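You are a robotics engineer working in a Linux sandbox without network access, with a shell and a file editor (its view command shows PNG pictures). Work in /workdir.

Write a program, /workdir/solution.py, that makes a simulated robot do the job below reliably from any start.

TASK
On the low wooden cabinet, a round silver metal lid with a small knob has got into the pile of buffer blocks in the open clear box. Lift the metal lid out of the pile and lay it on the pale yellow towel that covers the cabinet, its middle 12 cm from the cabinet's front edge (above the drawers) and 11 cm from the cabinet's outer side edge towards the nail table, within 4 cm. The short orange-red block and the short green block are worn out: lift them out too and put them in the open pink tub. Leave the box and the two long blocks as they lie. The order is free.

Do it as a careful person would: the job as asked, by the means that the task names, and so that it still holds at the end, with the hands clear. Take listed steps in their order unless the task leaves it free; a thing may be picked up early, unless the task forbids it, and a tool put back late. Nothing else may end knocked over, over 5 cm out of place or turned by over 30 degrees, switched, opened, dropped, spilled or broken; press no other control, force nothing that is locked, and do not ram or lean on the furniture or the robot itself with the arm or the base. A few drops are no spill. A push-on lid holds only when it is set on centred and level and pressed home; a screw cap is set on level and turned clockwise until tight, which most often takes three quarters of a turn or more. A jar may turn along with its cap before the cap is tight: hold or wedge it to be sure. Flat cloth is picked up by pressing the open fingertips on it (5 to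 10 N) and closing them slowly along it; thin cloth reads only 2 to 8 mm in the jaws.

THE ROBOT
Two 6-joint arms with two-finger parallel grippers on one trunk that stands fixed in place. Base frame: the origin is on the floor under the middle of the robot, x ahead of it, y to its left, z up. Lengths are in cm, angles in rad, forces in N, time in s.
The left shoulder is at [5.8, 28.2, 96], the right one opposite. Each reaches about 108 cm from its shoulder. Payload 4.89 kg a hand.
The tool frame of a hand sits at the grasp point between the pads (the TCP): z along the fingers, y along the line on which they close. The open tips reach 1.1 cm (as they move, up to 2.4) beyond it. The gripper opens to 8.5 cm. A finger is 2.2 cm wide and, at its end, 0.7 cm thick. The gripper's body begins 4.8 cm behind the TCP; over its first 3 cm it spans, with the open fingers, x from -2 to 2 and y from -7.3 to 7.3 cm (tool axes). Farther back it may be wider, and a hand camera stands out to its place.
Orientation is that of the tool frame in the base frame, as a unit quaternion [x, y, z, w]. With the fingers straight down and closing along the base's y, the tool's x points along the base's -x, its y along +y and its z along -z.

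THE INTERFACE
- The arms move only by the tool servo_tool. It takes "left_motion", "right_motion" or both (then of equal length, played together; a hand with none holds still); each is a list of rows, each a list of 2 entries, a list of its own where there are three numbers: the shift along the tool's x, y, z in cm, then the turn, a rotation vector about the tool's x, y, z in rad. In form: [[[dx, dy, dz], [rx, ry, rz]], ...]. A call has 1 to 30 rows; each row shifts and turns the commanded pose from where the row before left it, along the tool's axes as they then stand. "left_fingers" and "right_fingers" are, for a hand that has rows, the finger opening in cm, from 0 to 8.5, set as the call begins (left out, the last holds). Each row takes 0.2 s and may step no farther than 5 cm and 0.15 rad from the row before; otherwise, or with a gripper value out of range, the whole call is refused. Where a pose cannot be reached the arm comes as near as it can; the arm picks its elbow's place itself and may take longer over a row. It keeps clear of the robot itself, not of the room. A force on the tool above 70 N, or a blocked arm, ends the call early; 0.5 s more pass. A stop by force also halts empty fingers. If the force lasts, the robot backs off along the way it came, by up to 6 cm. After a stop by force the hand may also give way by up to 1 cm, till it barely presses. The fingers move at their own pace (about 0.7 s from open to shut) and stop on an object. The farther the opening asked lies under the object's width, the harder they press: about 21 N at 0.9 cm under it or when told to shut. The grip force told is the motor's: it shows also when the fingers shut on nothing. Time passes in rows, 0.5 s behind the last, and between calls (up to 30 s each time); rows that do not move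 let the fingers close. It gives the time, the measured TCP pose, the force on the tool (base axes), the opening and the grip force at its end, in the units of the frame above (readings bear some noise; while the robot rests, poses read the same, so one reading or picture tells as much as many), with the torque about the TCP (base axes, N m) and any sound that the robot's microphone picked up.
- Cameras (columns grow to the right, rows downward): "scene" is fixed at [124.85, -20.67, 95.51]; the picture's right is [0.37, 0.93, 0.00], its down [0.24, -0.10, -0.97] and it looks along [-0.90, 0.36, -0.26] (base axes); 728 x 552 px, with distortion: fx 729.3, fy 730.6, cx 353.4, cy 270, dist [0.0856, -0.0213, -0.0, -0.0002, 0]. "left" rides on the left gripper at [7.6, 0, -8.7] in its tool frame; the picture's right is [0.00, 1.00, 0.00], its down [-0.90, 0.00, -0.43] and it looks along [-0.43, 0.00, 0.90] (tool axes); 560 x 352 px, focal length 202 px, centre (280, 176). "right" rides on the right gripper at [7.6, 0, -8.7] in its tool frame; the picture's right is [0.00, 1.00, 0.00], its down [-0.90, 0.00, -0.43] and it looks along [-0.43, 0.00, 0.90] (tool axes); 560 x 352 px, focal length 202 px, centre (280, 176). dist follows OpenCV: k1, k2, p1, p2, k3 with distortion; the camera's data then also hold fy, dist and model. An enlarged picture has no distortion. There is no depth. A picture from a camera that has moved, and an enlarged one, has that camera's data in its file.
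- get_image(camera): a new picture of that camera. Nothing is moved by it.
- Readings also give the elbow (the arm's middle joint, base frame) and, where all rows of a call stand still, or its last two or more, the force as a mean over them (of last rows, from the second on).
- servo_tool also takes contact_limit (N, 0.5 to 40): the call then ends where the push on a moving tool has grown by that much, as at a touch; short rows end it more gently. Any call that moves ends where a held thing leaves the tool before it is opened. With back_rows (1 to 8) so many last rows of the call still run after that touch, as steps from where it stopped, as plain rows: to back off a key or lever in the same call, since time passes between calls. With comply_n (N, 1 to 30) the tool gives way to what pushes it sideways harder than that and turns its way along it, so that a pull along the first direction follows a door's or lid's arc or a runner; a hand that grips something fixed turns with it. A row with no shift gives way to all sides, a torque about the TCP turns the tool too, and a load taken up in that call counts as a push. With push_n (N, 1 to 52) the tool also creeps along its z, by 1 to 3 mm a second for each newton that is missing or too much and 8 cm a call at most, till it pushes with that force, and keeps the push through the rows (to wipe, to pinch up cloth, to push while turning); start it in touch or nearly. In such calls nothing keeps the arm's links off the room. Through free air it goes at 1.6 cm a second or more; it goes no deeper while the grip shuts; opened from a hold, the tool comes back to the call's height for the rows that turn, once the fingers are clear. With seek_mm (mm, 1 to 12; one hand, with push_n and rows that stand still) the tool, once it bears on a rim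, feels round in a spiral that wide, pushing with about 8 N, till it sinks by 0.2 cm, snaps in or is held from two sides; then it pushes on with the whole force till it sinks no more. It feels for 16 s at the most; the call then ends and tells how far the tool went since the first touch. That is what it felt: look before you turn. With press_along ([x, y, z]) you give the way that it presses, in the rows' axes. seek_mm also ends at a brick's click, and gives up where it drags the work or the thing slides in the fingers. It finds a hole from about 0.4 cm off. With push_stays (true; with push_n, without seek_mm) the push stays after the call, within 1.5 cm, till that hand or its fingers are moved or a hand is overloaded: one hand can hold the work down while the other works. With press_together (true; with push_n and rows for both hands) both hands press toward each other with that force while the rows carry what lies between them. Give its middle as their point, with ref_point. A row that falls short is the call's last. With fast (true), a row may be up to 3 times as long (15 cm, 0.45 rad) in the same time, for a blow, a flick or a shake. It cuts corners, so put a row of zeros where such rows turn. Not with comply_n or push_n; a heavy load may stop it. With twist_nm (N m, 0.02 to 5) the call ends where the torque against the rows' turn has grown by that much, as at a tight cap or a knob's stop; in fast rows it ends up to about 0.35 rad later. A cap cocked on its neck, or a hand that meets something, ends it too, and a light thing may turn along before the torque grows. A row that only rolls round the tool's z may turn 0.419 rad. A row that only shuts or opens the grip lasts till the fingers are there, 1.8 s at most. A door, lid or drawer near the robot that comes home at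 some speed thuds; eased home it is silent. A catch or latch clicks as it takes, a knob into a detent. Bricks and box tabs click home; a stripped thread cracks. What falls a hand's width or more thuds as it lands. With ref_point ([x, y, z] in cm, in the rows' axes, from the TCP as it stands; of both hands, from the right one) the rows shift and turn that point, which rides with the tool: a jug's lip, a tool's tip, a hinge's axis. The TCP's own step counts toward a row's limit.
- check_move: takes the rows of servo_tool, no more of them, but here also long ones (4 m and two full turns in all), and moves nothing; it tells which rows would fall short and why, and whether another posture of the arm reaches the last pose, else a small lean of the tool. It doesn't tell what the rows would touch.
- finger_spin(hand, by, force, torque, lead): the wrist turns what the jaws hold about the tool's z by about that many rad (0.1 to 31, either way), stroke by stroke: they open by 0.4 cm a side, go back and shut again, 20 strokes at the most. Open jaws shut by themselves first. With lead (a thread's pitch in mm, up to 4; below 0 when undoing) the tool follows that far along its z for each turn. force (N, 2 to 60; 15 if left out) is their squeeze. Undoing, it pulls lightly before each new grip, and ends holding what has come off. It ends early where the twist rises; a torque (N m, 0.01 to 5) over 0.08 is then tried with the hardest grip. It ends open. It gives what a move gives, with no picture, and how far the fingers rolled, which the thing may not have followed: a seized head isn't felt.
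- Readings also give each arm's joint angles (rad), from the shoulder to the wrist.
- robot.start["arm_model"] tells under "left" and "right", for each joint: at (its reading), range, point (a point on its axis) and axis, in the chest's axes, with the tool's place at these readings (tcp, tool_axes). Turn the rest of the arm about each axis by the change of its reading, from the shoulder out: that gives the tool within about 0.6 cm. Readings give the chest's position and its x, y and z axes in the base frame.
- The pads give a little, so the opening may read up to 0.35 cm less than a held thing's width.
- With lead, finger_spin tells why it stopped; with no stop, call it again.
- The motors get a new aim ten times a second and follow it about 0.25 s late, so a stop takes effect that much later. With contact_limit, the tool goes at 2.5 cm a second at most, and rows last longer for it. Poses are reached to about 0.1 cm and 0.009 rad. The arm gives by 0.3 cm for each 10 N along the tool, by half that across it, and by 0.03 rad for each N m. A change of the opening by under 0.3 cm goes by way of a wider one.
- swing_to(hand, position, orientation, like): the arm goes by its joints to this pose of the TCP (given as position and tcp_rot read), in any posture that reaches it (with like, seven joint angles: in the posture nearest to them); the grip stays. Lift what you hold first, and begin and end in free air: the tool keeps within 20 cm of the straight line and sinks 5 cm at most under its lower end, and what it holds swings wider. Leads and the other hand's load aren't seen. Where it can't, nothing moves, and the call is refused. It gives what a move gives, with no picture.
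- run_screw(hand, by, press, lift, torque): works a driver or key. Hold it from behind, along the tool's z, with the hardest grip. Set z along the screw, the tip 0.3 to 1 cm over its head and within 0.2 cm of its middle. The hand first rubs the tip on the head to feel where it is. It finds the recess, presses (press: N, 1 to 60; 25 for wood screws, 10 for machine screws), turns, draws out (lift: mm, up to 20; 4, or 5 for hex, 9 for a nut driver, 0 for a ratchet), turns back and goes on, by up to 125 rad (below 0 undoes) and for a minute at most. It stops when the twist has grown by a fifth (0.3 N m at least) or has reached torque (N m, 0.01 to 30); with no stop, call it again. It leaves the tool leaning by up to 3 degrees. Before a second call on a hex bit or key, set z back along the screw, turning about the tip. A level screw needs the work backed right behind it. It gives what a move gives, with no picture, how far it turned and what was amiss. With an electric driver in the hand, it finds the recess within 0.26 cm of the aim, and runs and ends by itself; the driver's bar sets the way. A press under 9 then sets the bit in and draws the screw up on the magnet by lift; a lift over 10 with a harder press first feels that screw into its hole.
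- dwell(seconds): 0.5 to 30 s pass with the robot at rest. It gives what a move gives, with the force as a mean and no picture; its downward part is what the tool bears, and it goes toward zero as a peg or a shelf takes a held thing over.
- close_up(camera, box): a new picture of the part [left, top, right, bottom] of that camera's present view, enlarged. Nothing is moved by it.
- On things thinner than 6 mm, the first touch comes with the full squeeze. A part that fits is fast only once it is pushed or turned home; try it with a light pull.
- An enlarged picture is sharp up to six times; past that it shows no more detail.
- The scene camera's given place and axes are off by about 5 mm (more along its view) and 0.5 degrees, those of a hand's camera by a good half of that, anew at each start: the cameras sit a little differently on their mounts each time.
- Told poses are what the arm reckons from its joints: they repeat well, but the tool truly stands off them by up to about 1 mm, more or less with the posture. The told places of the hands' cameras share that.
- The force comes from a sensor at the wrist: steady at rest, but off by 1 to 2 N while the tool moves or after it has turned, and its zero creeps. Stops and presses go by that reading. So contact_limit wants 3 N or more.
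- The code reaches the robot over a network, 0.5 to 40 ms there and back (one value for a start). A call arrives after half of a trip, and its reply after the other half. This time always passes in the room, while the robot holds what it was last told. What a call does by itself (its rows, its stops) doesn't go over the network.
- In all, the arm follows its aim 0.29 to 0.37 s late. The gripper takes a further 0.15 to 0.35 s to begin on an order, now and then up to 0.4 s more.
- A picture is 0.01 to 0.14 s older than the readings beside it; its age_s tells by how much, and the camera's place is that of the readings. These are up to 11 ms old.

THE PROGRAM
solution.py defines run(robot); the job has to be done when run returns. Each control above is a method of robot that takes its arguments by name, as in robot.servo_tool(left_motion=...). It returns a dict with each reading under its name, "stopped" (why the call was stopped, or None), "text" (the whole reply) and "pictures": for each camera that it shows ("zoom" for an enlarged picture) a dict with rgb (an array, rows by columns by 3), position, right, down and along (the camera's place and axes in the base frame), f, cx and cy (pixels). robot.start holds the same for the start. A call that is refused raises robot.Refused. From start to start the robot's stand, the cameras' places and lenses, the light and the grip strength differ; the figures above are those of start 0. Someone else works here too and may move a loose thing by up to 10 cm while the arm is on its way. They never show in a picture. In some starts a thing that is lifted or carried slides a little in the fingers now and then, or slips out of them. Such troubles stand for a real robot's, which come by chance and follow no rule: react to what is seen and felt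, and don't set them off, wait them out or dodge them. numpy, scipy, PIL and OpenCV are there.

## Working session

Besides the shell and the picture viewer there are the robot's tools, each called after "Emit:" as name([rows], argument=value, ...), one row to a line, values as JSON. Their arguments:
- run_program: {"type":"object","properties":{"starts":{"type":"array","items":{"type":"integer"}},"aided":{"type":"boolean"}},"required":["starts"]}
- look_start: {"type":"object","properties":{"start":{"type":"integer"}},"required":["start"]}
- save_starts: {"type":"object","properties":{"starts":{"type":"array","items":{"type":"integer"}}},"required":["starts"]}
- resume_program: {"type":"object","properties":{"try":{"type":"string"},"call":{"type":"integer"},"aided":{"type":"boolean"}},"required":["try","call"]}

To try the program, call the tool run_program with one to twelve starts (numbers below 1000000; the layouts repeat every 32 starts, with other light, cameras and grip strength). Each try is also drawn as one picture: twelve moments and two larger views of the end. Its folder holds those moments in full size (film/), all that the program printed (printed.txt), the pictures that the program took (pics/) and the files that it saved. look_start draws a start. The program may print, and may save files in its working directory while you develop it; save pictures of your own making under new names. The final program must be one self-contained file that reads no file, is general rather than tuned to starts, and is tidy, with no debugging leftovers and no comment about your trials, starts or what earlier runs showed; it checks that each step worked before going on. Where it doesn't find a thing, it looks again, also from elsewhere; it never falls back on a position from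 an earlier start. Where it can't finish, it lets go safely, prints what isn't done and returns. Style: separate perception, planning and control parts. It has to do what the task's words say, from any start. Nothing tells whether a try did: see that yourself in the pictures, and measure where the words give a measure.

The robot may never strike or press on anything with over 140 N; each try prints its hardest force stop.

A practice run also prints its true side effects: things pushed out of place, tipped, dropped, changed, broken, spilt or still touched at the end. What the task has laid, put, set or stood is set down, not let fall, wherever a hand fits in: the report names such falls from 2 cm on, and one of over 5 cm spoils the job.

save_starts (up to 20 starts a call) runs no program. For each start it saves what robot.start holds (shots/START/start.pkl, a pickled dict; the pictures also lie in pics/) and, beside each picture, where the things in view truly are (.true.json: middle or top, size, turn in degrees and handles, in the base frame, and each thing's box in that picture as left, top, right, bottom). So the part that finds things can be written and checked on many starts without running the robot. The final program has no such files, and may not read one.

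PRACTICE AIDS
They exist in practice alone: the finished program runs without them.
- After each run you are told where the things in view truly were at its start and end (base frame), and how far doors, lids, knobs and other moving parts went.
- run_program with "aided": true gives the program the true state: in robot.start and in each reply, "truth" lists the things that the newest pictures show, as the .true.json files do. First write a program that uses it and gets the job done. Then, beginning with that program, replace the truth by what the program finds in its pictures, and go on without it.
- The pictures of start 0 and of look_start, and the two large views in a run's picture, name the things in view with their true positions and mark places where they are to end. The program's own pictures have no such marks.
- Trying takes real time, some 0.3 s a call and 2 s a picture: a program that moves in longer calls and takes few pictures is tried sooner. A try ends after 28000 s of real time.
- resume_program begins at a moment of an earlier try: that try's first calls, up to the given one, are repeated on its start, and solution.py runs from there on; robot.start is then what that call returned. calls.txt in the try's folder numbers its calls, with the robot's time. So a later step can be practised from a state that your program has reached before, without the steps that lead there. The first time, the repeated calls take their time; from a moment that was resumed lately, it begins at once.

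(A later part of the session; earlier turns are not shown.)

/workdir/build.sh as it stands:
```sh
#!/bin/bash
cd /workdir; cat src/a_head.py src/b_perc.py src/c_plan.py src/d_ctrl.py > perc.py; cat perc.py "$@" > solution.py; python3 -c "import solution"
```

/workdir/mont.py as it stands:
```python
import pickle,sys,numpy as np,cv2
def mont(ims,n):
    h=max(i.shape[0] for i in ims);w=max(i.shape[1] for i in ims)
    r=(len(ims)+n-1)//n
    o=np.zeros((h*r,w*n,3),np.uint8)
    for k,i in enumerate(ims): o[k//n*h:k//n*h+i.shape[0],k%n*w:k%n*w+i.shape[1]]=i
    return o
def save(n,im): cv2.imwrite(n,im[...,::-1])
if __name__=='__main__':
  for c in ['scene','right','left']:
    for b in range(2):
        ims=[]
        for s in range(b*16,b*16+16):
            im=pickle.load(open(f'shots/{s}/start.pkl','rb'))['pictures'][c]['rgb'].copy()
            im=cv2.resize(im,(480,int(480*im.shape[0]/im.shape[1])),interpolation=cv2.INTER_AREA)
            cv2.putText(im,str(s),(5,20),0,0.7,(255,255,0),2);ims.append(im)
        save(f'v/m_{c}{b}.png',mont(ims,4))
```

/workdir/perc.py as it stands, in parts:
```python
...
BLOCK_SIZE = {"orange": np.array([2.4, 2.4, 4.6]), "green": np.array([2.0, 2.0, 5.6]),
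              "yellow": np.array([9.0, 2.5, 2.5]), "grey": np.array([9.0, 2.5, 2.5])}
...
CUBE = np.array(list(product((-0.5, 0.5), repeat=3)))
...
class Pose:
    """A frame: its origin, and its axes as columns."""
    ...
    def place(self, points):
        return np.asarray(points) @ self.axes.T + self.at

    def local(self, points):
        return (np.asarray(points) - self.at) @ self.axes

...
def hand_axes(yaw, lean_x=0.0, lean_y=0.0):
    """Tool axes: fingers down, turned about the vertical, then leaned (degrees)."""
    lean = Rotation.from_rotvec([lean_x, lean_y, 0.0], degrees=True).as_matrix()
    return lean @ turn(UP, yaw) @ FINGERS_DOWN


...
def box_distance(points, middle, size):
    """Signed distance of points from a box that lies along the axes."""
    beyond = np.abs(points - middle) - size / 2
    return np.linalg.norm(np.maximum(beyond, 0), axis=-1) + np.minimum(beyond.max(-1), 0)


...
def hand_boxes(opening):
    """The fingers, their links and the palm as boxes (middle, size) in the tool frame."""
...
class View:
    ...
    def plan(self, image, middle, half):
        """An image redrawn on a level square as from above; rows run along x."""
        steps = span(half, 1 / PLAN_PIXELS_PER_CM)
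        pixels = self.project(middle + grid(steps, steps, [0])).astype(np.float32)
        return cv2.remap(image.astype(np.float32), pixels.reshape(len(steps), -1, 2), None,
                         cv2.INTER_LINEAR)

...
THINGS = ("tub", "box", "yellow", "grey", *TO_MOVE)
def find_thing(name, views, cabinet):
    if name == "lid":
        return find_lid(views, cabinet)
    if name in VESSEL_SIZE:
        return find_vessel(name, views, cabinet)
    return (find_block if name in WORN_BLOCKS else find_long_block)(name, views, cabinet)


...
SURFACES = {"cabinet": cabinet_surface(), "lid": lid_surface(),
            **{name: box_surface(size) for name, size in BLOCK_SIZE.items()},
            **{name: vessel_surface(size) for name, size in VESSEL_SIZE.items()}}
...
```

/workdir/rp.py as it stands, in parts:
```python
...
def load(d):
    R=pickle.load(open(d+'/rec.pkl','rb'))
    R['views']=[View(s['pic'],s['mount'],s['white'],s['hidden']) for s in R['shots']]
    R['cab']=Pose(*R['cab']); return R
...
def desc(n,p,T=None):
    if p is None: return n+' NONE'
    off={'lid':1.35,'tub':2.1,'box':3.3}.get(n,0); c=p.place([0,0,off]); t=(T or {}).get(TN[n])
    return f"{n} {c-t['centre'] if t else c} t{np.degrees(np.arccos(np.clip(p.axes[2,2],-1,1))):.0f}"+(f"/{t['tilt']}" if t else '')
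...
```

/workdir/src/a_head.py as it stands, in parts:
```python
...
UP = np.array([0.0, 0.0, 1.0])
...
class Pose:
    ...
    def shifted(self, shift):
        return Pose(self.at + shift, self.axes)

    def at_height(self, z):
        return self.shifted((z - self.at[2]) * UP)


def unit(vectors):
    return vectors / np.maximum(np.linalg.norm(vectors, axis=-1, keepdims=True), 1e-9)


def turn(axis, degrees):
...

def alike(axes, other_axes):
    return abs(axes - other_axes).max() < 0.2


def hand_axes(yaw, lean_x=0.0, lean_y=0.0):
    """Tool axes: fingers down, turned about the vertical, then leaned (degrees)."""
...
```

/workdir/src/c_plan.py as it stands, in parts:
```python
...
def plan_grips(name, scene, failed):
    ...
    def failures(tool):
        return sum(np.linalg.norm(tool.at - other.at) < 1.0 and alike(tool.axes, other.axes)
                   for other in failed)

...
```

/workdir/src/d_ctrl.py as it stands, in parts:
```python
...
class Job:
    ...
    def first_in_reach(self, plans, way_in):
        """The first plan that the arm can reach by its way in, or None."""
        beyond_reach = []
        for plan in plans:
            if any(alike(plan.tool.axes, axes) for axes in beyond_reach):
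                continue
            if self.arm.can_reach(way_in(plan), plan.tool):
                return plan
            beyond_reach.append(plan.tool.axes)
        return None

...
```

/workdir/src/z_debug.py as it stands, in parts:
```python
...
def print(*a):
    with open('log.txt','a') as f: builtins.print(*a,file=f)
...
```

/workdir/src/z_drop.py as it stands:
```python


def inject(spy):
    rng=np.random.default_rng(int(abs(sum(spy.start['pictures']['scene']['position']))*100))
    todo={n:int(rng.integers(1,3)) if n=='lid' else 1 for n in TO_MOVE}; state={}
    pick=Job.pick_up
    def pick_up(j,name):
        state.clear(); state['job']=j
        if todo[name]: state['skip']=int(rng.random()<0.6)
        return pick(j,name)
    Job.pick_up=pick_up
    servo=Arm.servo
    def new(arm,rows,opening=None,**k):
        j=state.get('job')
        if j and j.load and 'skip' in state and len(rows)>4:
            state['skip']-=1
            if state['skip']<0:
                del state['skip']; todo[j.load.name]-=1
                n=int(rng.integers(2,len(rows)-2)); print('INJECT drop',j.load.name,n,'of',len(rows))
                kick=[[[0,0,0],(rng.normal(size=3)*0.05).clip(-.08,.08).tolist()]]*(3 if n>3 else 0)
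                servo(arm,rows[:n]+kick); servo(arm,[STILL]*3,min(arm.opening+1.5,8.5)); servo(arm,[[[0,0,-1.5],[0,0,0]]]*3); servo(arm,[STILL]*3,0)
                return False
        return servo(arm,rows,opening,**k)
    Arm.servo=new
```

```bash
cd /workdir && python3 lg2.py runs/014_* | cut -c1-330
```

```text
== runs/014_start0

#23 S lid 70,14,66 t36 | gre 60,13,63 t0 | ora 60,9,63 t0; INJECT moved box; P1 70 12 68 -57 36 2 o3.7; CONFIRM None; the metal lid: it is no longer where it was seen; 
#39 S lid 74,13,66 t36 | gre 64,12,63 t0 | ora 64,8,63 t0; P1 74 11 68 -59 36 0 o3.7; P1 65 -17 63 0 0 0 o3.4; 
#62 S lid 65,-17,61 t1 | gre 63,12,63 t0 | ora 63,8,63 t0; P1 63 12 66 -88 0 0 o3.7; XP1 73 0 65 -90 0 0 o3.3; INJECT moved self; P1 63 12 66 -88 0 0 o3.7; CONFIRM None; the green block: it is no longer where it was seen; 
#89 S lid 65,-17,61 t1 | gre 73,0,63 t0 | ora 63,8,63 t0; P1 73 0 65 -92 0 0 o3.7; P1 61 -5 65 -90 0 0 o3.3; 
#112 S lid 65,-17,61 t1 | gre 61,-5,63 t0 | ora 64,8,63 t0; INJECT moved tub; P1 64 8 66 -91 0 0 o4.1; P1 61 -1 66 -90 0 0 o3.7; 
#141 S lid 65,-17,61 t1 | gre 61,-5,63 t0 | ora 61,-1,63 t0; done: the lid lies at its place on the towel and both short blocks are in the tub; 
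== runs/014_start1

#23 S lid 65,13,66 t36 | gre 55,13,64 t0 | ora 55,9,63 t0; INJECT moved box; P1 65 12 68 -91 36 0 o3.7; CONFIRM None; the metal lid: it is no longer where it was seen; 
#39 S lid 68,13,66 t37 | gre 58,12,64 t0 | ora 58,8,63 t0; P1 68 11 68 -91 37 0 o3.7; P1 60 -17 64 0 0 0 o3.4; 
#62 S lid 60,-17,61 t1 | gre 58,12,64 t0 | ora 58,8,63 t0; P1 58 12 66 -89 0 0 o3.7; P1 66 0 65 -90 0 0 o3.3; INJECT moved self; P1 58 12 66 -89 0 0 o3.7; CONFIRM None; the green block: it is no longer where it was seen; 
#88 S lid 60,-17,61 t0 | gre 66,0,63 t0 | ora 58,8,63 t0; P1 66 0 65 -96 0 0 o3.7; P1 56 -5 65 -89 0 0 o3.3; 
#111 S lid 60,-17,61 t1 | gre 56,-5,63 t0 | ora 58,8,63 t0; INJECT moved tub; P1 58 8 66 -90 0 0 o4.1; P1 56 -1 66 -90 0 0 o3.7; 
#140 S lid 60,-17,61 t1 | gre 56,-5,63 t0 | ora 56,-1,63 t0; done: the lid lies at its place on the towel and both short blocks are in the tub; 
== runs/014_start2

#23 S lid 70,19,66 t36 | gre 60,18,64 t0 | ora 60,14,63 t0; INJECT moved box; P1 70 17 68 -56 36 2 o3.7; CONFIRM None; the metal lid: it is no longer where it was seen; 
#39 S lid 72,18,66 t35 | gre 62,18,64 t0 | ora 62,14,63 t0; P1 72 17 68 -56 35 2 o3.7; P1 65 -12 63 0 0 0 o3.4; 
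#62 S lid 65,-12,61 t1 | gre 62,18,64 t0 | ora 62,14,63 t0; P1 62 18 66 -86 0 0 o3.7; P1 71 5 65 0 0 0 o3.3; INJECT moved self; P1 62 18 66 -86 0 0 o3.7; CONFIRM None; the green block: it is no longer where it was seen; 
#88 S lid 65,-12,61 t1 | gre 71,5,63 t0 | ora 62,14,63 t0; P1 71 5 65 -92 0 0 o3.7; P1 61 0 65 -90 0 0 o3.3; 
#111 S lid 65,-12,61 t2 | gre 61,0,63 t0 | ora 62,14,63 t0; INJECT moved tub; P1 62 14 66 -90 0 0 o4.1; P1 61 4 66 -90 0 0 o3.7; TUB False; P1 61 5 66 -90 0 0 o3.7; 
#143 S lid 65,-12,61 t1 | gre 62,0,63 t0 | ora 61,5,63 t0; done: the lid lies at its place on the towel and both short blocks are in the tub; 
== runs/014_start4

#23 S lid 75,19,66 t37 | gre 65,18,63 t0 | ora 65,14,63 t0; P1 75 17 68 -59 37 0 o3.7; XXP0 None; the metal lid: there is no free place for it; XXP0 None; XXP0 None; XXP0 None; 
#47 S lid 75,18,66 t37 | gre 65,18,64 t0 | ora 65,14,63 t0; P1 75 17 68 -57 37 2 o3.7; P1 70 -12 64 0 0 0 o3.4; 
#70 S lid 70,-12,61 t1 | gre 65,18,63 t0 | ora 65,14,63 t0; INJECT moved tub; P1 65 18 66 -86 0 0 o3.7; P1 66 0 66 -89 0 0 o3.3; TUB False; P1 67 -5 66 -90 0 0 o3.3; 
#102 S lid 70,-12,61 t0 | gre 67,-5,63 t0 | ora 65,14,63 t0; INJECT moved tub; P1 65 14 66 -90 0 0 o4.1; P1 67 0 66 -90 0 0 o3.7; TUB False; P1 70 -2 66 -90 0 0 o3.7; 
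#134 S lid 70,-13,60 t167 ERR1.7 t0 | gre 70,-6,63 t0 | ora 70,-2,63 t0; done: the lid lies at its place on the towel and both short blocks are in the tub; 
== runs/014_start7

#23 S lid 65,8,66 t38 | gre 55,8,64 t0 | ora 55,4,63 t0; P1 65 7 68 -59 38 0 o3.7; P1 74 1 63 0 0 0 o3.4; INJECT moved self; P1 65 7 68 -59 38 0 o3.7; CONFIRM None; the metal lid: it is no longer where it was seen; 
#49 S lid 74,1,61 t1 | gre 55,8,64 t0 | ora 55,4,63 t0; P1 74 1 63 -45 0 1 o3.7; P1 60 -22 63 0 0 0 o3.3; 
#72 S lid 60,-22,61 t1 | gre 55,8,64 t0 | ora 55,4,63 t0; INJECT moved tub; P1 55 8 66 -85 0 0 o3.7; P1 56 -10 66 -90 0 0 o3.3; TUB False; P1 59 -12 66 -90 0 0 o3.3; 
#104 S lid 60,-22,61 t1 | gre 59,-12,63 t0 | ora 55,4,63 t0; INJECT moved tub; P1 55 4 66 -90 0 0 o4.1; P1 59 -8 66 -90 0 0 o3.7; TUB False; P1 60 -10 66 -91 0 0 o3.7; 
#136 S lid 60,-22,61 t1 | gre 60,-14,63 t0 | ora 60,-10,63 t0; done: the lid lies at its place on the towel and both short blocks are in the tub; 
```

```bash
cd /workdir && python3 - <<'E'
def sub(p,old,new):
    s=open(p).read(); assert s.count(old)==1,(p,old,s.count(old)); open(p,'w').write(s.replace(old,new))
sub('src/a_head.py','''def alike(axes, other_axes):
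    return abs(axes - other_axes).max() < 0.2


''','')
sub('src/a_head.py','''        return self.shifted((z - self.at[2]) * UP)
''','''        return self.shifted((z - self.at[2]) * UP)

    def is_like(self, other, within):
        """Whether another frame is within a distance of this one and turned much the same."""
        near = np.linalg.norm(self.at - other.at) < within
        return near and abs(self.axes - other.axes).max() < 0.2
''')
sub('src/c_plan.py','''        return sum(np.linalg.norm(tool.at - other.at) < 1.0 and alike(tool.axes, other.axes)
                   for other in failed)''','''        return sum(tool.is_like(other, 1.0) for other in failed)''')
sub('src/d_ctrl.py','any(alike(plan.tool.axes, axes) for axes in beyond_reach)','any(plan.tool.is_like(tool, 5.0) for tool in beyond_reach)')
sub('src/d_ctrl.py','beyond_reach.append(plan.tool.axes)','beyond_reach.append(plan.tool)')
s=open('src/z_drop.py').read().replace("int(rng.random()<0.6)","0").replace("int(rng.integers(1,3)) if n=='lid' else 1","1")
open('src/z_drop2.py','w').write(s)
E
./build.sh src/z_debug.py src/z_drop2.py
```

```text
(no output)
```

Emit:
run_program(starts=[0,1,2,4,6,12], aided=true)

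```text
start 0: the program ran to its end; ended at 269 s after 151 calls; force stops 0; side effects: none; picture: runs/015_start0/film.png
truly, at the start (base frame, cm): plug middle [70.2, 13.5, 66.0], turned 1.0 degrees; cream cabinet towel middle [69.2, -3.4, 59.8], its own corners [[52.7, -25.2, 59.8], [82.7, -25.5, 60.1], [84.3, 16.7, 59.8], [54.4, 17.3, 59.8]], 100% lying open; green buffer block middle [60.2, 13.3, 63.3], turned 0.0 degrees; pink tub middle [61.2, -3.1, 62.1], turned 0.0 degrees; orange buffer block middle [60.2, 9.2, 62.7], turned 0.0 degrees; first chair outer armrest middle [63.5, 43.8, 68.0], turned to -0.0 degrees (shut 0.0, open 100.0); grey buffer block middle [67.0, 12.7, 61.7], turned 1.0 degrees; clear tool box middle [65.0, 11.0, 63.3], turned 0.0 degrees; yellow buffer block middle [67.0, 9.6, 61.7], turned 0.0 degrees
truly, at the end (base frame, cm): plug middle [64.9, -17.1, 61.4], turned 75.0 degrees; cream cabinet towel middle [69.3, -3.3, 59.8], its own corners [[53.7, -25.0, 59.9], [82.7, -25.5, 60.1], [84.3, 16.7, 59.8], [54.4, 17.3, 59.8]], 100% lying open; green buffer block middle [61.5, -5.4, 63.2], turned 1.0 degrees; pink tub middle [61.3, -3.1, 62.1], turned 1.0 degrees; orange buffer block middle [61.4, -1.1, 62.7], turned 0.0 degrees; yellow buffer block middle [67.0, 8.7, 61.7], turned -4.0 degrees; clear tool box middle [65.1, 11.0, 63.3], turned 1.0 degrees; grey buffer block middle [66.3, 11.3, 61.7], turned -4.0 degrees; first cabinet top drawer middle [66.1, -3.7, 49.8], slid to 0.0 (shut 0.0, open 26.0); first chair outer armrest middle [63.5, 43.8, 68.0], turned to -0.0 degrees (shut 0.0, open 100.0)
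truly, parts that move: first chair outer armrest turns from 0 (shut) to 100 (open) degrees: -0 at the start, -0 to -0 on the way, -0 at the end; first cabinet top drawer slides from 0 (shut) to 260 (open) mm: 0 at the start, 0 to 0 on the way, 0 at the end; first cabinet second drawer slides from 0 (shut) to 260 (open) mm: 0 at the start, 0 to 0 on the way, 0 at the end; first cabinet third drawer slides from 0 (shut) to 260 (open) mm: 0 at the start, 0 to 0 on the way, 0 at the end

start 1: the program ran to its end; ended at 277 s after 151 calls; force stops 0; side effects: none; picture: runs/015_start1/film.png
truly, at the start (base frame, cm): plug middle [65.2, 13.5, 66.0], turned 1.0 degrees; cream cabinet towel middle [64.2, -3.4, 59.8], its own corners [[47.7, -25.2, 59.8], [77.7, -25.5, 60.1], [79.3, 16.7, 59.8], [49.4, 17.3, 59.8]], 100% lying open; green buffer block middle [55.2, 13.3, 63.3], turned 0.0 degrees; pink tub middle [56.2, -3.1, 62.1], turned 0.0 degrees; orange buffer block middle [55.2, 9.2, 62.7], turned 0.0 degrees; first chair outer armrest middle [58.5, 43.8, 68.0], turned to -0.0 degrees (shut 0.0, open 100.0); grey buffer block middle [62.0, 12.7, 61.7], turned 1.0 degrees; clear tool box middle [60.0, 11.0, 63.3], turned 0.0 degrees; yellow buffer block middle [62.0, 9.6, 61.7], turned 0.0 degrees
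truly, at the end (base frame, cm): plug middle [59.9, -17.1, 61.4], turned 61.0 degrees; cream cabinet towel middle [63.9, -3.4, 59.8], its own corners [[47.0, -25.0, 59.8], [77.0, -25.5, 60.1], [79.3, 16.6, 59.8], [49.4, 17.3, 59.8]], 100% lying open; green buffer block middle [56.3, -5.1, 63.2], turned 1.0 degrees; pink tub middle [56.2, -3.1, 62.1], turned 1.0 degrees; orange buffer block middle [56.2, -0.8, 62.7], turned -88.0 degrees; yellow buffer block middle [62.8, 9.4, 61.7], turned 4.0 degrees; clear tool box middle [60.0, 10.9, 63.3], turned 0.0 degrees; grey buffer block middle [62.4, 12.4, 61.7], turned 0.0 degrees; first chair outer armrest middle [58.5, 43.8, 68.0], turned to -0.0 degrees (shut 0.0, open 100.0)
truly, parts that move: first chair outer armrest turns from 0 (shut) to 100 (open) degrees: -0 at the start, -0 to -0 on the way, -0 at the end; first cabinet top drawer slides from 0 (shut) to 260 (open) mm: 0 at the start, 0 to 0 on the way, 0 at the end; first cabinet second drawer slides from 0 (shut) to 260 (open) mm: 0 at the start, 0 to 0 on the way, 0 at the end; first cabinet third drawer slides from 0 (shut) to 260 (open) mm: 0 at the start, 0 to 0 on the way, 0 at the end

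start 2: the program ran to its end; ended at 269 s after 145 calls; force stops 0; side effects: none; picture: runs/015_start2/film.png
truly, at the start (base frame, cm): plug middle [70.2, 18.5, 66.0], turned 1.0 degrees; cream cabinet towel middle [69.2, 1.6, 59.8], its own corners [[52.7, -20.2, 59.8], [82.7, -20.5, 60.1], [84.3, 21.7, 59.8], [54.4, 22.3, 59.8]], 100% lying open; green buffer block middle [60.2, 18.3, 63.3], turned 0.0 degrees; pink tub middle [61.2, 1.9, 62.1], turned 0.0 degrees; orange buffer block middle [60.2, 14.2, 62.7], turned 0.0 degrees; first chair outer armrest middle [63.5, 48.8, 68.0], turned to -0.0 degrees (shut 0.0, open 100.0); grey buffer block middle [67.0, 17.7, 61.7], turned 1.0 degrees; clear tool box middle [65.0, 16.0, 63.3], turned 0.0 degrees; yellow buffer block middle [67.0, 14.6, 61.7], turned 0.0 degrees
truly, at the end (base frame, cm): plug middle [64.8, -11.9, 61.4], turned -49.0 degrees; cream cabinet towel middle [69.2, 1.6, 59.8], its own corners [[52.7, -20.2, 59.8], [82.7, -20.5, 60.1], [84.3, 21.7, 59.8], [54.4, 22.3, 59.8]], 100% lying open; green buffer block middle [61.4, -0.2, 63.2], turned 1.0 degrees; pink tub middle [61.3, 1.9, 62.1], turned 1.0 degrees; orange buffer block middle [61.3, 3.9, 62.7], turned 0.0 degrees; yellow buffer block middle [66.9, 13.8, 61.7], turned -6.0 degrees; clear tool box middle [65.0, 16.0, 63.3], turned 0.0 degrees; grey buffer block middle [65.5, 16.7, 61.7], turned -4.0 degrees; first cabinet top drawer middle [66.1, 1.3, 49.8], slid to 0.0 (shut 0.0, open 26.0); first chair outer armrest middle [63.5, 48.8, 68.0], turned to -0.0 degrees (shut 0.0, open 100.0)
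truly, parts that move: first chair outer armrest turns from 0 (shut) to 100 (open) degrees: -0 at the start, -0 to -0 on the way, -0 at the end; first cabinet top drawer slides from 0 (shut) to 260 (open) mm: 0 at the start, 0 to 0 on the way, 0 at the end; first cabinet second drawer slides from 0 (shut) to 260 (open) mm: 0 at the start, 0 to 0 on the way, 0 at the end; first cabinet third drawer slides from 0 (shut) to 260 (open) mm: 0 at the start, 0 to 0 on the way, 0 at the end

start 4: the program ran to its end; ended at 265 s after 144 calls; force stops 0; side effects: none; picture: runs/015_start4/film.png
truly, at the start (base frame, cm): plug middle [75.2, 18.5, 66.0], turned 1.0 degrees; cream cabinet towel middle [74.2, 1.6, 59.8], its own corners [[57.7, -20.2, 59.8], [87.7, -20.5, 60.1], [89.3, 21.7, 59.8], [59.4, 22.3, 59.8]], 100% lying open; green buffer block middle [65.2, 18.3, 63.3], turned 0.0 degrees; pink tub middle [66.2, 1.9, 62.1], turned 0.0 degrees; orange buffer block middle [65.2, 14.2, 62.7], turned 0.0 degrees; first chair outer armrest middle [68.5, 48.8, 68.0], turned to -0.0 degrees (shut 0.0, open 100.0); grey buffer block middle [72.0, 17.7, 61.7], turned 1.0 degrees; clear tool box middle [70.0, 16.0, 63.3], turned 0.0 degrees; yellow buffer block middle [72.0, 14.6, 61.7], turned 0.0 degrees
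truly, at the end (base frame, cm): plug middle [69.8, -11.9, 61.4], turned 67.0 degrees; cream cabinet towel middle [74.2, 1.6, 59.8], its own corners [[57.7, -20.2, 59.8], [87.7, -20.5, 60.1], [89.3, 21.7, 59.8], [59.4, 22.3, 59.8]], 100% lying open; green buffer block middle [66.2, -0.4, 63.2], turned -89.0 degrees; pink tub middle [66.3, 1.9, 62.1], turned 1.0 degrees; orange buffer block middle [66.2, 4.0, 62.7], turned 1.0 degrees; yellow buffer block middle [72.0, 14.5, 61.7], turned 0.0 degrees; clear tool box middle [70.0, 15.9, 63.3], turned 0.0 degrees; grey buffer block middle [72.0, 17.5, 61.7], turned 2.0 degrees; first cabinet top drawer middle [71.1, 1.3, 49.8], slid to 0.0 (shut 0.0, open 26.0); first chair outer armrest middle [68.5, 48.8, 68.0], turned to -0.0 degrees (shut 0.0, open 100.0)
truly, parts that move: first chair outer armrest turns from 0 (shut) to 100 (open) degrees: -0 at the start, -0 to -0 on the way, -0 at the end; first cabinet top drawer slides from 0 (shut) to 260 (open) mm: 0 at the start, 0 to 0 on the way, 0 at the end; first cabinet second drawer slides from 0 (shut) to 260 (open) mm: 0 at the start, 0 to 0 on the way, 0 at the end; first cabinet third drawer slides from 0 (shut) to 260 (open) mm: 0 at the start, 0 to 0 on the way, 0 at the end

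start 6: the program ran to its end; ended at 271 s after 144 calls; force stops 0; side effects: none; picture: runs/015_start6/film.png
truly, at the start (base frame, cm): plug middle [70.2, 8.5, 66.0], turned 1.0 degrees; cream cabinet towel middle [69.2, -8.4, 59.8], its own corners [[52.7, -30.2, 59.8], [82.7, -30.5, 60.1], [84.3, 11.7, 59.8], [54.4, 12.3, 59.8]], 100% lying open; green buffer block middle [60.2, 8.3, 63.3], turned 0.0 degrees; pink tub middle [61.2, -8.1, 62.1], turned 0.0 degrees; orange buffer block middle [60.2, 4.2, 62.7], turned 0.0 degrees; first chair outer armrest middle [63.5, 38.8, 68.0], turned to -0.0 degrees (shut 0.0, open 100.0); clear tool box middle [65.0, 6.0, 63.3], turned 0.0 degrees; grey buffer block middle [67.0, 7.7, 61.7], turned 1.0 degrees; yellow buffer block middle [67.0, 4.6, 61.7], turned 0.0 degrees; first cabinet top drawer middle [66.1, -8.7, 49.8], slid to 0.0 (shut 0.0, open 26.0)
truly, at the end (base frame, cm): plug middle [64.7, -22.0, 61.4], turned 68.0 degrees; cream cabinet towel middle [69.2, -8.4, 59.8], its own corners [[52.7, -30.2, 59.8], [82.7, -30.5, 60.1], [84.3, 11.7, 59.8], [54.4, 12.3, 59.8]], 100% lying open; green buffer block middle [61.2, -10.2, 63.2], turned 1.0 degrees; pink tub middle [61.2, -8.1, 62.1], turned 1.0 degrees; orange buffer block middle [61.1, -6.0, 62.7], turned 0.0 degrees; yellow buffer block middle [67.0, 4.5, 61.7], turned 0.0 degrees; clear tool box middle [64.9, 5.9, 63.3], turned 0.0 degrees; grey buffer block middle [66.9, 7.5, 61.7], turned 1.0 degrees; first cabinet top drawer middle [66.1, -8.7, 49.8], slid to 0.0 (shut 0.0, open 26.0); first chair outer armrest middle [63.5, 38.8, 68.0], turned to -0.0 degrees (shut 0.0, open 100.0)
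truly, parts that move: first chair outer armrest turns from 0 (shut) to 100 (open) degrees: -0 at the start, -0 to -0 on the way, -0 at the end; first cabinet top drawer slides from 0 (shut) to 260 (open) mm: 0 at the start, 0 to 0 on the way, 0 at the end; first cabinet second drawer slides from 0 (shut) to 260 (open) mm: 0 at the start, 0 to 0 on the way, 0 at the end; first cabinet third drawer slides from 0 (shut) to 260 (open) mm: 0 at the start, 0 to 0 on the way, 0 at the end

start 12: the program ran to its end; ended at 460 s after 204 calls; force stops 0; side effects: buffer green was dropped, not set down; green buffer block was let fall 5 cm into its place; picture: runs/015_start12/film.png
truly, at the start (base frame, cm): plug middle [75.2, 18.5, 66.0], turned 1.0 degrees; cream cabinet towel middle [74.2, 1.6, 59.8], its own corners [[57.7, -20.2, 59.8], [87.7, -20.5, 60.1], [89.3, 21.7, 59.8], [59.4, 22.3, 59.8]], 100% lying open; green buffer block middle [65.2, 18.3, 63.3], turned 0.0 degrees; pink tub middle [66.2, 1.9, 62.1], turned 0.0 degrees; orange buffer block middle [65.2, 14.2, 62.7], turned 0.0 degrees; first chair outer armrest middle [68.5, 48.8, 68.0], turned to -0.0 degrees (shut 0.0, open 100.0); grey buffer block middle [72.0, 17.7, 61.7], turned 1.0 degrees; clear tool box middle [70.0, 16.0, 63.3], turned 0.0 degrees; yellow buffer block middle [72.0, 14.6, 61.7], turned 0.0 degrees; first cabinet top drawer middle [71.1, 1.3, 49.8], slid to 0.0 (shut 0.0, open 26.0)
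truly, at the end (base frame, cm): plug middle [69.9, -11.9, 61.4], turned -35.0 degrees; cream cabinet towel middle [73.8, 1.3, 59.8], its own corners [[56.8, -20.2, 59.8], [87.0, -20.5, 60.1], [89.3, 21.3, 59.8], [59.5, 22.2, 59.8]], 100% lying open; green buffer block middle [64.2, 20.8, 63.3], turned -23.0 degrees; pink tub middle [65.9, 1.3, 62.1], turned -3.0 degrees; orange buffer block middle [65.8, -0.6, 62.7], turned -3.0 degrees; yellow buffer block middle [69.3, 12.2, 61.7], turned -27.0 degrees; clear tool box middle [69.2, 14.1, 63.3], turned -25.0 degrees; grey buffer block middle [69.4, 15.6, 61.7], turned -23.0 degrees; first cabinet top drawer middle [71.1, 1.3, 49.8], slid to 0.0 (shut 0.0, open 26.0); first chair outer armrest middle [68.5, 48.8, 68.0], turned to -0.0 degrees (shut 0.0, open 100.0)
truly, parts that move: first chair outer armrest turns from 0 (shut) to 100 (open) degrees: -0 at the start, -0 to -0 on the way, -0 at the end; first cabinet top drawer slides from 0 (shut) to 260 (open) mm: 0 at the start, 0 to 0 on the way, 0 at the end; first cabinet second drawer slides from 0 (shut) to 260 (open) mm: 0 at the start, 0 to 0 on the way, 0 at the end; first cabinet third drawer slides from 0 (shut) to 260 (open) mm: 0 at the start, 0 to 0 on the way, 0 at the end
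```

```bash
cd /workdir && python3 lg2.py runs/015_* | cut -c1-260
```

```text
== runs/015_start0

#23 S lid 70,14,66 t37 | gre 60,13,63 t0 | ora 60,9,63 t0; P1 70 12 68 -60 37 0 o3.7; INJECT drop lid 4 of 7; 
#40 S lid 70,14,64 t40 | gre 60,13,63 t0 | ora 60,9,63 t0; P1 70 14 66 -93 5 0 o2.9; P1 66 -17 63 0 0 45 o3.3; 
#63 S lid 65,-17,61 t2 | gre 60,13,63 t0 | ora 60,9,63 t0; P1 60 13 66 -88 0 0 o3.7; INJECT drop green 3 of 9; 
#80 S lid 65,-17,61 t1 | gre 60,13,63 t0 | ora 60,9,63 t0; P1 60 13 66 -87 0 0 o3.7; P1 61 -5 66 -89 0 0 o3.3; the green block: it has slid in the fingers; HELD True green [61.44 -4.91 66.84] t5 err [0.04 0.39 0.74] t1; P1 61 -6 65 -89 5 0 o3.3; 
#110 S lid 65,-17,61 t2 | gre 61,-5,63 t0 | ora 60,9,63 t0; P1 60 9 66 -89 0 0 o4.1; INJECT drop orange 2 of 9; 
#127 S lid 65,-17,61 t1 | gre 61,-5,63 t0 | ora 60,9,63 t0; P1 60 9 66 -89 0 0 o4.1; P1 61 -1 66 -90 0 0 o3.7; 
#150 S lid 65,-17,61 t1 | gre 62,-5,63 t0 | ora 61,-1,63 t0; done: the lid lies at its place on the towel and both short blocks are in the tub; 
== runs/015_start1

#23 S lid 65,13,66 t37 | gre 55,13,63 t0 | ora 55,9,63 t0; P1 65 12 68 -61 37 -1 o3.7; INJECT drop lid 3 of 7; 
#40 S lid 65,13,66 t35 | gre 55,13,64 t0 | ora 55,9,63 t0; P1 65 12 68 -59 35 1 o3.7; P1 60 -17 64 0 0 0 o3.4; 
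#63 S lid 60,-17,61 t1 | gre 55,13,64 t0 | ora 55,9,63 t0; P1 55 13 66 -88 0 0 o3.7; INJECT drop green 3 of 9; 
#80 S same; P1 55 13 66 -88 0 0 o3.7; P1 56 -5 66 -90 0 0 o3.3; 
#103 S lid 60,-17,61 t1 | gre 56,-5,63 t0 | ora 55,9,63 t0; P1 55 9 66 -90 0 0 o4.1; INJECT drop orange 4 of 9; 
#120 S lid 60,-17,61 t0 | gre 56,-5,63 t0 | ora 55,10,63 t53; P1 56 10 66 11 -1 0 o4.1; P1 56 1 64 90 -30 0 o3.7; the orange-red block: it has slid in the fingers; HELD True orange [56.11 -1.21 64.43] t70 err [ 0.01 -0.01 -0.17] t85; P1 56 0 66 -90 -40 0 o3.7;
#150 S lid 60,-17,61 t1 | gre 56,-5,63 t0 | ora 56,-1,63 t0; done: the lid lies at its place on the towel and both short blocks are in the tub; 
== runs/015_start12

#23 S lid 75,18,66 t37 | gre 65,18,64 t0 | ora 65,14,63 t0; P1 75 17 68 -58 37 1 o3.7; INJECT drop lid 2 of 7; 
#40 S lid 75,18,66 t36 | gre 65,18,64 t0 | ora 65,14,63 t0; P1 75 17 68 -57 36 2 o3.7; 
#54 S lid 76,18,64 t43 | gre 65,18,64 t0 | ora 65,14,63 t0; P1 65 18 66 -83 0 0 o2.9; INJECT drop green 5 of 9; 
#71 S lid 76,18,63 t43 | gre 63,19,64 t0 | ora 65,14,63 t0; P1 63 19 68 4 0 0 o2.9; the green block: the fingers did not close on it alone; 
#85 S lid 76,15,63 t37 | gre 63,19,63 t0 | ora 65,14,63 t0; P1 65 14 66 -99 0 0 o4.1; INJECT drop orange 3 of 9; 
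#102 S same; P1 65 14 66 -100 0 0 o4.1; P1 66 0 66 -90 0 0 o3.7; 
#125 S lid 76,15,63 t38 | gre 63,19,63 t0 | ora 66,0,63 t0; XP1 76 15 66 7 1 -7 o2.9; 
#140 S lid 76,15,63 t39 | gre 63,19,63 t0 | ora 66,0,63 t0; P1 76 15 66 7 1 -6 o2.9; P1 69 -12 63 0 0 -45 o3.3; 
#163 S lid 70,-12,61 t0 | gre 63,19,64 t0 | ora 66,0,63 t0; P1 63 19 68 -7 -2 -20 o2.9; the green block: the fingers did not close on it alone; 
#177 S lid 70,-12,61 t2 | gre 64,20,63 t0 | ora 66,0,63 t0; P1 64 20 68 -20 0 0 o2.9; the green block: the fingers did not close on it alone; 
#191 S lid 70,-12,61 t1 | gre 64,21,63 t0 | ora 66,-1,63 t0; P0 None; the green block: there is no free grip on it; 
#197 S same; P0 None; the green block: there is no free grip on it; 
#203 S same; not done: the green block was not seen in the pink tub; 
== runs/015_start2

#23 S lid 70,18,66 t37 | gre 60,18,64 t0 | ora 60,14,63 t0; P1 70 17 68 -58 37 1 o3.7; INJECT drop lid 4 of 7; 
#40 S lid 71,18,64 t38 | gre 60,18,64 t0 | ora 60,14,63 t0; XP1 71 18 66 29 3 -6 o2.9; P1 64 -12 64 0 0 -45 o3.4; 
#64 S lid 65,-12,61 t0 | gre 60,18,64 t0 | ora 60,14,63 t0; P1 60 18 66 -89 0 0 o2.9; INJECT drop green 2 of 9; 
#81 S lid 65,-12,61 t1 | gre 60,18,64 t0 | ora 60,14,63 t0; P1 60 18 66 -93 0 0 o2.9; P1 61 0 66 -90 0 0 o3.3; 
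#104 S lid 65,-12,61 t1 | gre 61,0,63 t0 | ora 60,14,63 t0; P1 60 14 66 -90 0 0 o4.1; INJECT drop orange 6 of 9; 
#121 S lid 65,-12,61 t1 | gre 61,0,63 t0 | ora 60,12,63 t0; P1 60 13 66 -98 0 0 o4.1; P1 61 5 66 -90 0 0 o3.7; 
#144 S lid 65,-12,61 t1 | gre 62,0,63 t0 | ora 61,4,63 t0; done: the lid lies at its place on the towel and both short blocks are in the tub; 
== runs/015_start4

#23 S lid 75,19,66 t36 | gre 65,18,63 t0 | ora 65,14,63 t0; P1 75 17 68 -58 36 1 o3.7; INJECT drop lid 2 of 7; 
#40 S same; P1 75 17 68 -59 36 1 o3.7; P1 70 -12 63 0 0 0 o3.4; 
#63 S lid 70,-12,61 t1 | gre 65,18,63 t0 | ora 65,14,63 t0; P1 65 18 66 -86 0 0 o3.7; INJECT drop green 6 of 9; 
#80 S lid 70,-12,61 t1 | gre 66,17,64 t33 | ora 65,14,63 t0; P1 68 17 66 2 -2 0 o3.7; P1 66 0 66 -90 -33 0 o3.3; 
#103 S lid 70,-12,61 t1 | gre 66,0,63 t0 | ora 65,14,63 t0; P1 65 14 66 -91 0 0 o4.1; INJECT drop orange 3 of 9; 
#120 S same; P1 65 14 66 -91 0 0 o4.1; P1 66 4 66 -90 0 0 o3.7; 
#143 S lid 70,-12,61 t1 | gre 66,0,63 t0 | ora 66,4,63 t0; done: the lid lies at its place on the towel and both short blocks are in the tub; 
== runs/015_start6

#23 S lid 70,8,66 t37 | gre 60,8,64 t0 | ora 60,4,63 t0; P1 70 7 68 -60 37 0 o3.7; INJECT drop lid 2 of 7; 
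#40 S lid 70,8,66 t36 | gre 60,8,64 t0 | ora 60,4,63 t0; P1 70 7 68 -60 36 0 o3.7; P1 65 -22 63 0 0 0 o3.3; 
#63 S lid 65,-22,61 t0 | gre 60,8,64 t0 | ora 60,4,63 t0; P1 60 8 66 -88 0 0 o3.7; INJECT drop green 3 of 9; 
#80 S lid 65,-22,61 t1 | gre 60,8,64 t0 | ora 60,4,63 t0; P1 60 8 66 -93 0 0 o3.7; P1 61 -10 66 -90 0 0 o3.3; 
#103 S lid 65,-22,61 t0 | gre 61,-10,63 t0 | ora 60,4,63 t0; P1 60 4 66 -90 0 0 o4.1; INJECT drop orange 2 of 9; 
#120 S lid 65,-22,61 t2 | gre 61,-10,63 t0 | ora 60,4,63 t0; P1 60 4 66 -88 0 0 o4.1; P1 61 -6 66 -90 0 0 o3.7; 
#143 S lid 65,-22,61 t1 | gre 61,-10,63 t0 | ora 61,-6,63 t0; done: the lid lies at its place on the towel and both short blocks are in the tub; 
```

```bash
cd /workdir && f=runs/015_start12/log.txt; for r in '43 49' '74 81' '129 135' '166 173' '180 187'; do set -- $r; awk -v a="#$1 " -v b="#$2 " 'index($0,a){f=1} index($0,b){f=0} f' $f | cut -c1-175 | head -9; echo; done; cat > t17.py <<'E'
from rp import *
R=load('runs/015_start12')
I=[i for i,s in enumerate(R['shots']) if s['who']=='pick_up']
print([(R['shots'][i]['call'],R['shots'][i]['truth']['clear tool box'].get('turn',R['shots'][i]['truth']['clear tool box'].get('yaw'))) for i in I])
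save('v/a.png',mont([R['views'][i].rgb.astype(np.uint8) for i in I if R['shots'][i]['call'] in (44,75,130,167,181,144)],3))
E
python3 t17.py
```

```text
  #43 t=76.2 [75.25, 14.03, 72.01] [-57.  36.   2.] [-0.2, 0.2, 0.1] 3.65 
CONFIRM lid [75.17 18.44 65.99] t37 err [-0.13 -0.06 -0.01] t37
  #45 t=77.6 [75.07, 13.92, 72.11] [-58.  37.  -1.] [0.0, 0.1, 0.1] 3.65 
  #46 t=80.6 [75.17, 17.2, 67.74] [-58.  37.  -1.] [-0.2, -0.4, 0.3] 3.65 feel
  #47 t=82.2 [75.17, 17.19, 67.75] [-58.  37.  -1.] [-0.1, -0.1, 0.5] 2.08 
  #48 t=84.4 [75.14, 17.18, 72.9] [-58.  37.  -1.] [-0.3, -0.2, -0.7] 0.0  stopped in row 7 (right hand): the held thing left the tool; the commanded pose is now the measured 
the metal lid: it slipped out of the fingers

  #74 t=152.1 [63.37, 19.09, 72.0] [ 4.  0. -0.] [0.8, 3.9, -0.7] 2.85 
CONFIRM green [62.71 19.04 63.49] t0 err [-0.19 -0.06  0.19] t0
  #76 t=153.3 [63.32, 19.07, 72.05] [ 4. -0. -0.] [0.4, 3.9, -0.8] 2.85 
  #77 t=156.2 [63.33, 19.11, 68.24] [4. 0. 0.] [-0.2, -0.3, 1.9] 2.85 feel stopped in row 9 (right hand): the force on the tool changed by as much as was asked; the commanded 
  #78 t=157.8 [63.31, 19.02, 68.26] [ 4. -0. -0.] [1.0, -0.3, 2.2] 0.0 
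  #79 t=160.0 [63.32, 19.01, 68.21] [ 4.  0. -0.] [0.6, -0.8, 1.6] 2.88 
the green block: the fingers did not close on it alone
  #80 t=162.0 [63.34, 19.07, 77.91] [ 4. -0. -0.] [-0.3, 0.4, -0.5] 2.88 

  #129 t=252.5 [75.78, 14.99, 71.09] [ 7.  1. -7.] [0.7, 4.6, -1.7] 2.91 
CONFIRM lid [76.04 14.99 63.25] t36 err [-0.26 -0.01 -0.25] t39
  #131 t=254.0 [75.54, 15.16, 71.02] [ 8. -0. -9.] [1.0, 4.4, -1.9] 2.91 
  #132 t=256.8 [76.36, 15.08, 65.7] [ 8. -0. -9.] [-0.1, 0.3, 0.1] 2.91 feel
  #133 t=258.4 [76.36, 15.07, 65.7] [ 9. -0. -9.] [-0.3, 0.2, 0.5] 2.08 
  #134 t=260.4 [76.36, 15.07, 72.28] [ 9. -0. -9.] [-0.5, 0.2, -0.3] 0.0  stopped in row 8 (right hand): the held thing left the tool; the commanded pose is now the measured o
the metal lid: it slipped out of the fingers

  #166 t=339.0 [61.47, 19.44, 71.86] [ -7.  -2. -20.] [0.2, -0.8, 1.2] 2.88 
CONFIRM green [63.07 19.24 63.44] t0 err [-0.23 -0.06  0.14] t0
  #168 t=340.3 [61.48, 19.44, 71.77] [ -7.  -2. -20.] [0.4, -0.7, 0.8] 2.88 
  #169 t=342.9 [62.67, 19.31, 68.34] [ -7.  -2. -20.] [0.2, 0.2, 1.5] 2.88 feel stopped in row 9 (right hand): the force on the tool changed by as much as was asked; the comma
  #170 t=344.5 [62.68, 19.31, 68.43] [ -8.  -2. -20.] [0.5, -0.9, 3.7] 0.0 
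  #171 t=347.0 [62.72, 19.24, 68.53] [ -8.  -2. -20.] [0.2, -0.4, 1.1] 2.88 
the green block: the fingers did not close on it alone
  #172 t=349.0 [61.3, 19.5, 77.71] [ -7.  -2. -20.] [-0.8, 0.1, -0.3] 2.88 

  #180 t=381.6 [63.59, 20.35, 71.86] [-21.  -0.  -0.] [-0.4, -1.2, 1.3] 2.88 
CONFIRM green [63.55 20.3  63.47] t0 err [-0.25  0.    0.17] t0
  #182 t=382.9 [63.58, 20.33, 71.98] [-21.   0.   0.] [-0.3, -1.2, 1.2] 2.88 
  #183 t=385.6 [63.59, 20.37, 68.22] [-21.   0.  -0.] [0.3, -0.6, 1.9] 2.88 feel stopped in row 9 (right hand): the force on the tool changed by as much as was asked; the comm
  #184 t=387.4 [63.62, 20.23, 68.31] [-21.   0.  -0.] [0.5, -0.9, 3.0] 0.0 
  #185 t=390.1 [63.61, 20.2, 68.39] [-21.   0.  -0.] [0.2, -0.2, -0.5] 2.88 
the green block: the fingers did not close on it alone
  #186 t=392.3 [63.53, 20.3, 77.75] [-21.   0.  -0.] [-0.2, 0.5, -0.5] 2.88 

[(27, 0.0), (44, 0.0), (58, 0.0), (75, 0.0), (89, -11.0), (106, -11.0), (130, -11.0), (144, -11.0), (167, -11.0), (181, -21.0)]
```

View /workdir/v/a.png

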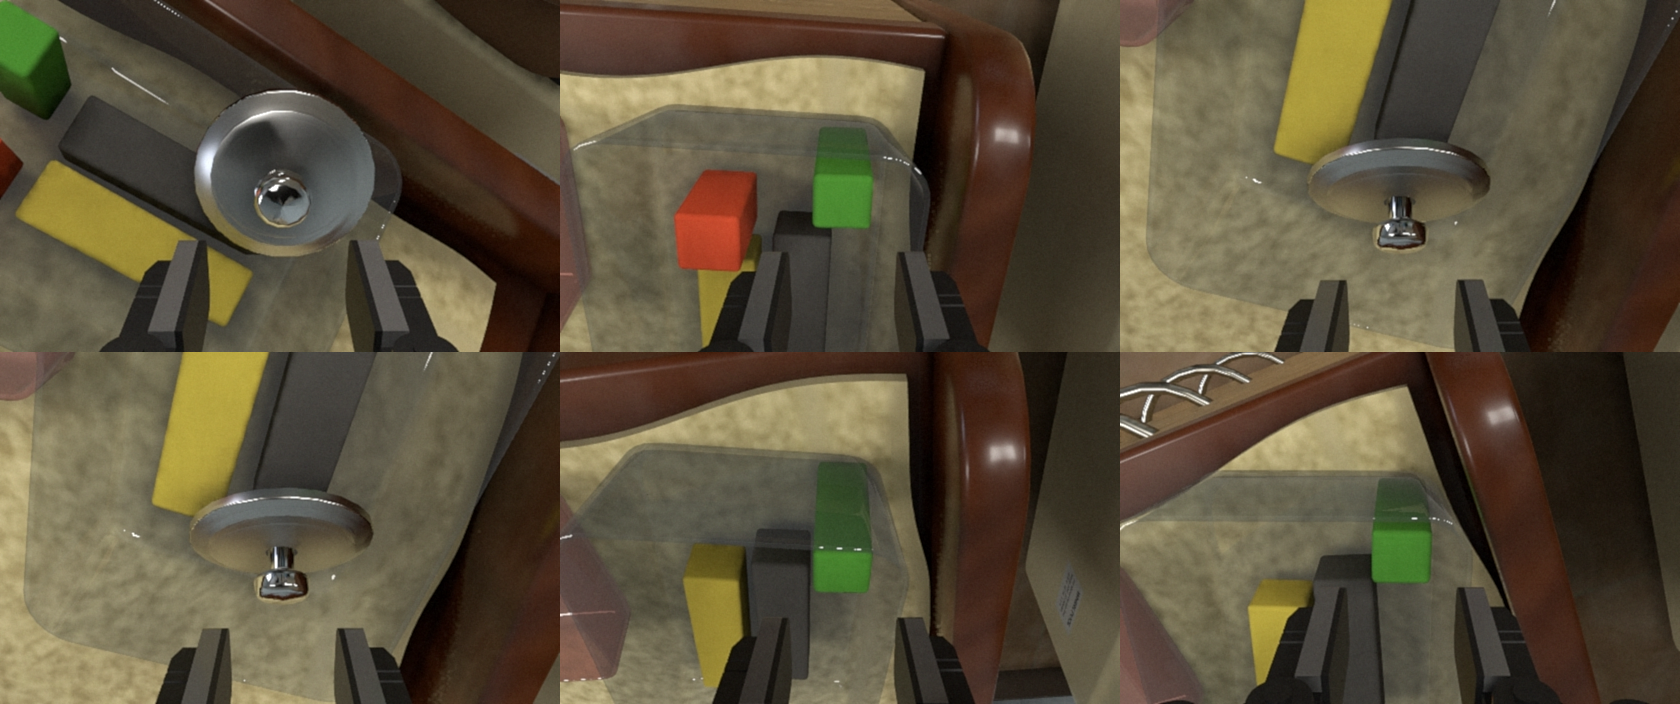

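```bash
cd /workdir && cat > t18.py <<'E'
from rp import *
sc={k:Pose(*v) for k,v in pickle.load(open(f'sc_2.pkl','rb')).items()}
print('leaning green corners in box frame\n',sc['box'].local(sc['green'].place(CUBE*BLOCK_SIZE['green'])))
R=load('runs/015_start12')
for call,tool in ((71,Pose(np.array([63.33,19.11,68.24]),hand_axes(4))),(163,Pose(np.array([62.67,19.31,68.34]),hand_axes(-7,-2,-20))),(177,Pose(np.array([63.59,20.37,68.22]),hand_axes(-21)))):
    idx=[i for i in R['surveys'] if abs(R['shots'][i[-1]]['call']-call)<=1][0]
    vs=[R['views'][i] for i in idx]; T=R['shots'][idx[-1]]['truth']
    sc={'cabinet':R['cab'],**{k:p for k in THINGS if (p:=find_thing(k,vs,R['cab']))}}
    pickle.dump({k:(p.at,p.axes) for k,p in sc.items()},open(f'sc_{call}.pkl','wb'))
    print(desc('box',sc['box'],T),'green in box',sc['box'].local(sc['green'].at),'cab',R['cab'].at,T['clear tool box']['size'])
    for k in ('box','cabinet','orange','green'):
        loc=tool.local(sc[k].place(SURFACES[k]))
        print('  ',k,np.array([box_distance(loc,m,s).min() for m,s in hand_boxes(2.87)]))
E
python3 t18.py
```

```text
leaning green corners in box frame
 [[-6.1   2.87  0.63]
 [-8.8   5.23  4.94]
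 [-4.35  3.21  1.54]
 [-7.05  5.56  5.85]
 [-6.23  1.09  1.53]
 [-8.92  3.44  5.84]
 [-4.48  1.42  2.44]
 [-7.17  3.78  6.75]]
box [-0.15 -0.04 -0.04] t0/0 green in box [-7.23  3.08  3.55] cab [75.84  1.25 59.96] [18.5, 11.8, 6.6]
   box [1.33 0.21 1.74 0.43 3.08 3.03 3.67 3.63 6.38 8.58]
   cabinet [5.78 2.2  6.01 2.2  7.09 4.36 7.47 4.83 7.93 9.78]
   orange [ 1.81  5.3   2.21  5.61  4.65  6.98  5.21  7.39  8.17 10.16]
   green [0.38 0.49 0.87 0.92 3.4  3.42 4.   4.01 6.72 8.92]
box [-0.16 -0.03 -0.04] t0/0 green in box [-7.42  3.58  3.58] cab [75.84  1.25 59.96] [18.5, 11.8, 6.6]
   box [ 0.65 -0.27  0.95  0.34  2.44  2.61  3.01  3.21  5.83  7.93]
   cabinet [5.6  2.01 5.78 2.02 6.45 3.67 6.75 4.17 7.   8.2 ]
   orange [16.09 19.67 15.64 19.86 15.94 20.35 14.98 20.53 18.55 17.67]
   green [0.32 0.54 0.74 0.88 3.15 3.19 3.74 3.78 6.47 8.67]
box [-0.17  0.   -0.04] t0/0 green in box [-7.42  3.64  3.49] cab [75.84  1.25 59.96] [18.5, 11.8, 6.6]
   box [ 0.45 -0.3   0.88  0.41  3.01  3.01  3.61  3.61  6.36  8.56]
   cabinet [4.12 0.82 4.51 1.63 5.67 4.21 6.13 4.81 7.59 9.76]
   orange [17.08 20.44 16.67 20.63 16.42 20.66 15.47 20.8  18.73 17.23]
   green [0.35 0.5  0.89 0.96 3.44 3.46 4.04 4.05 6.76 8.96]
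```

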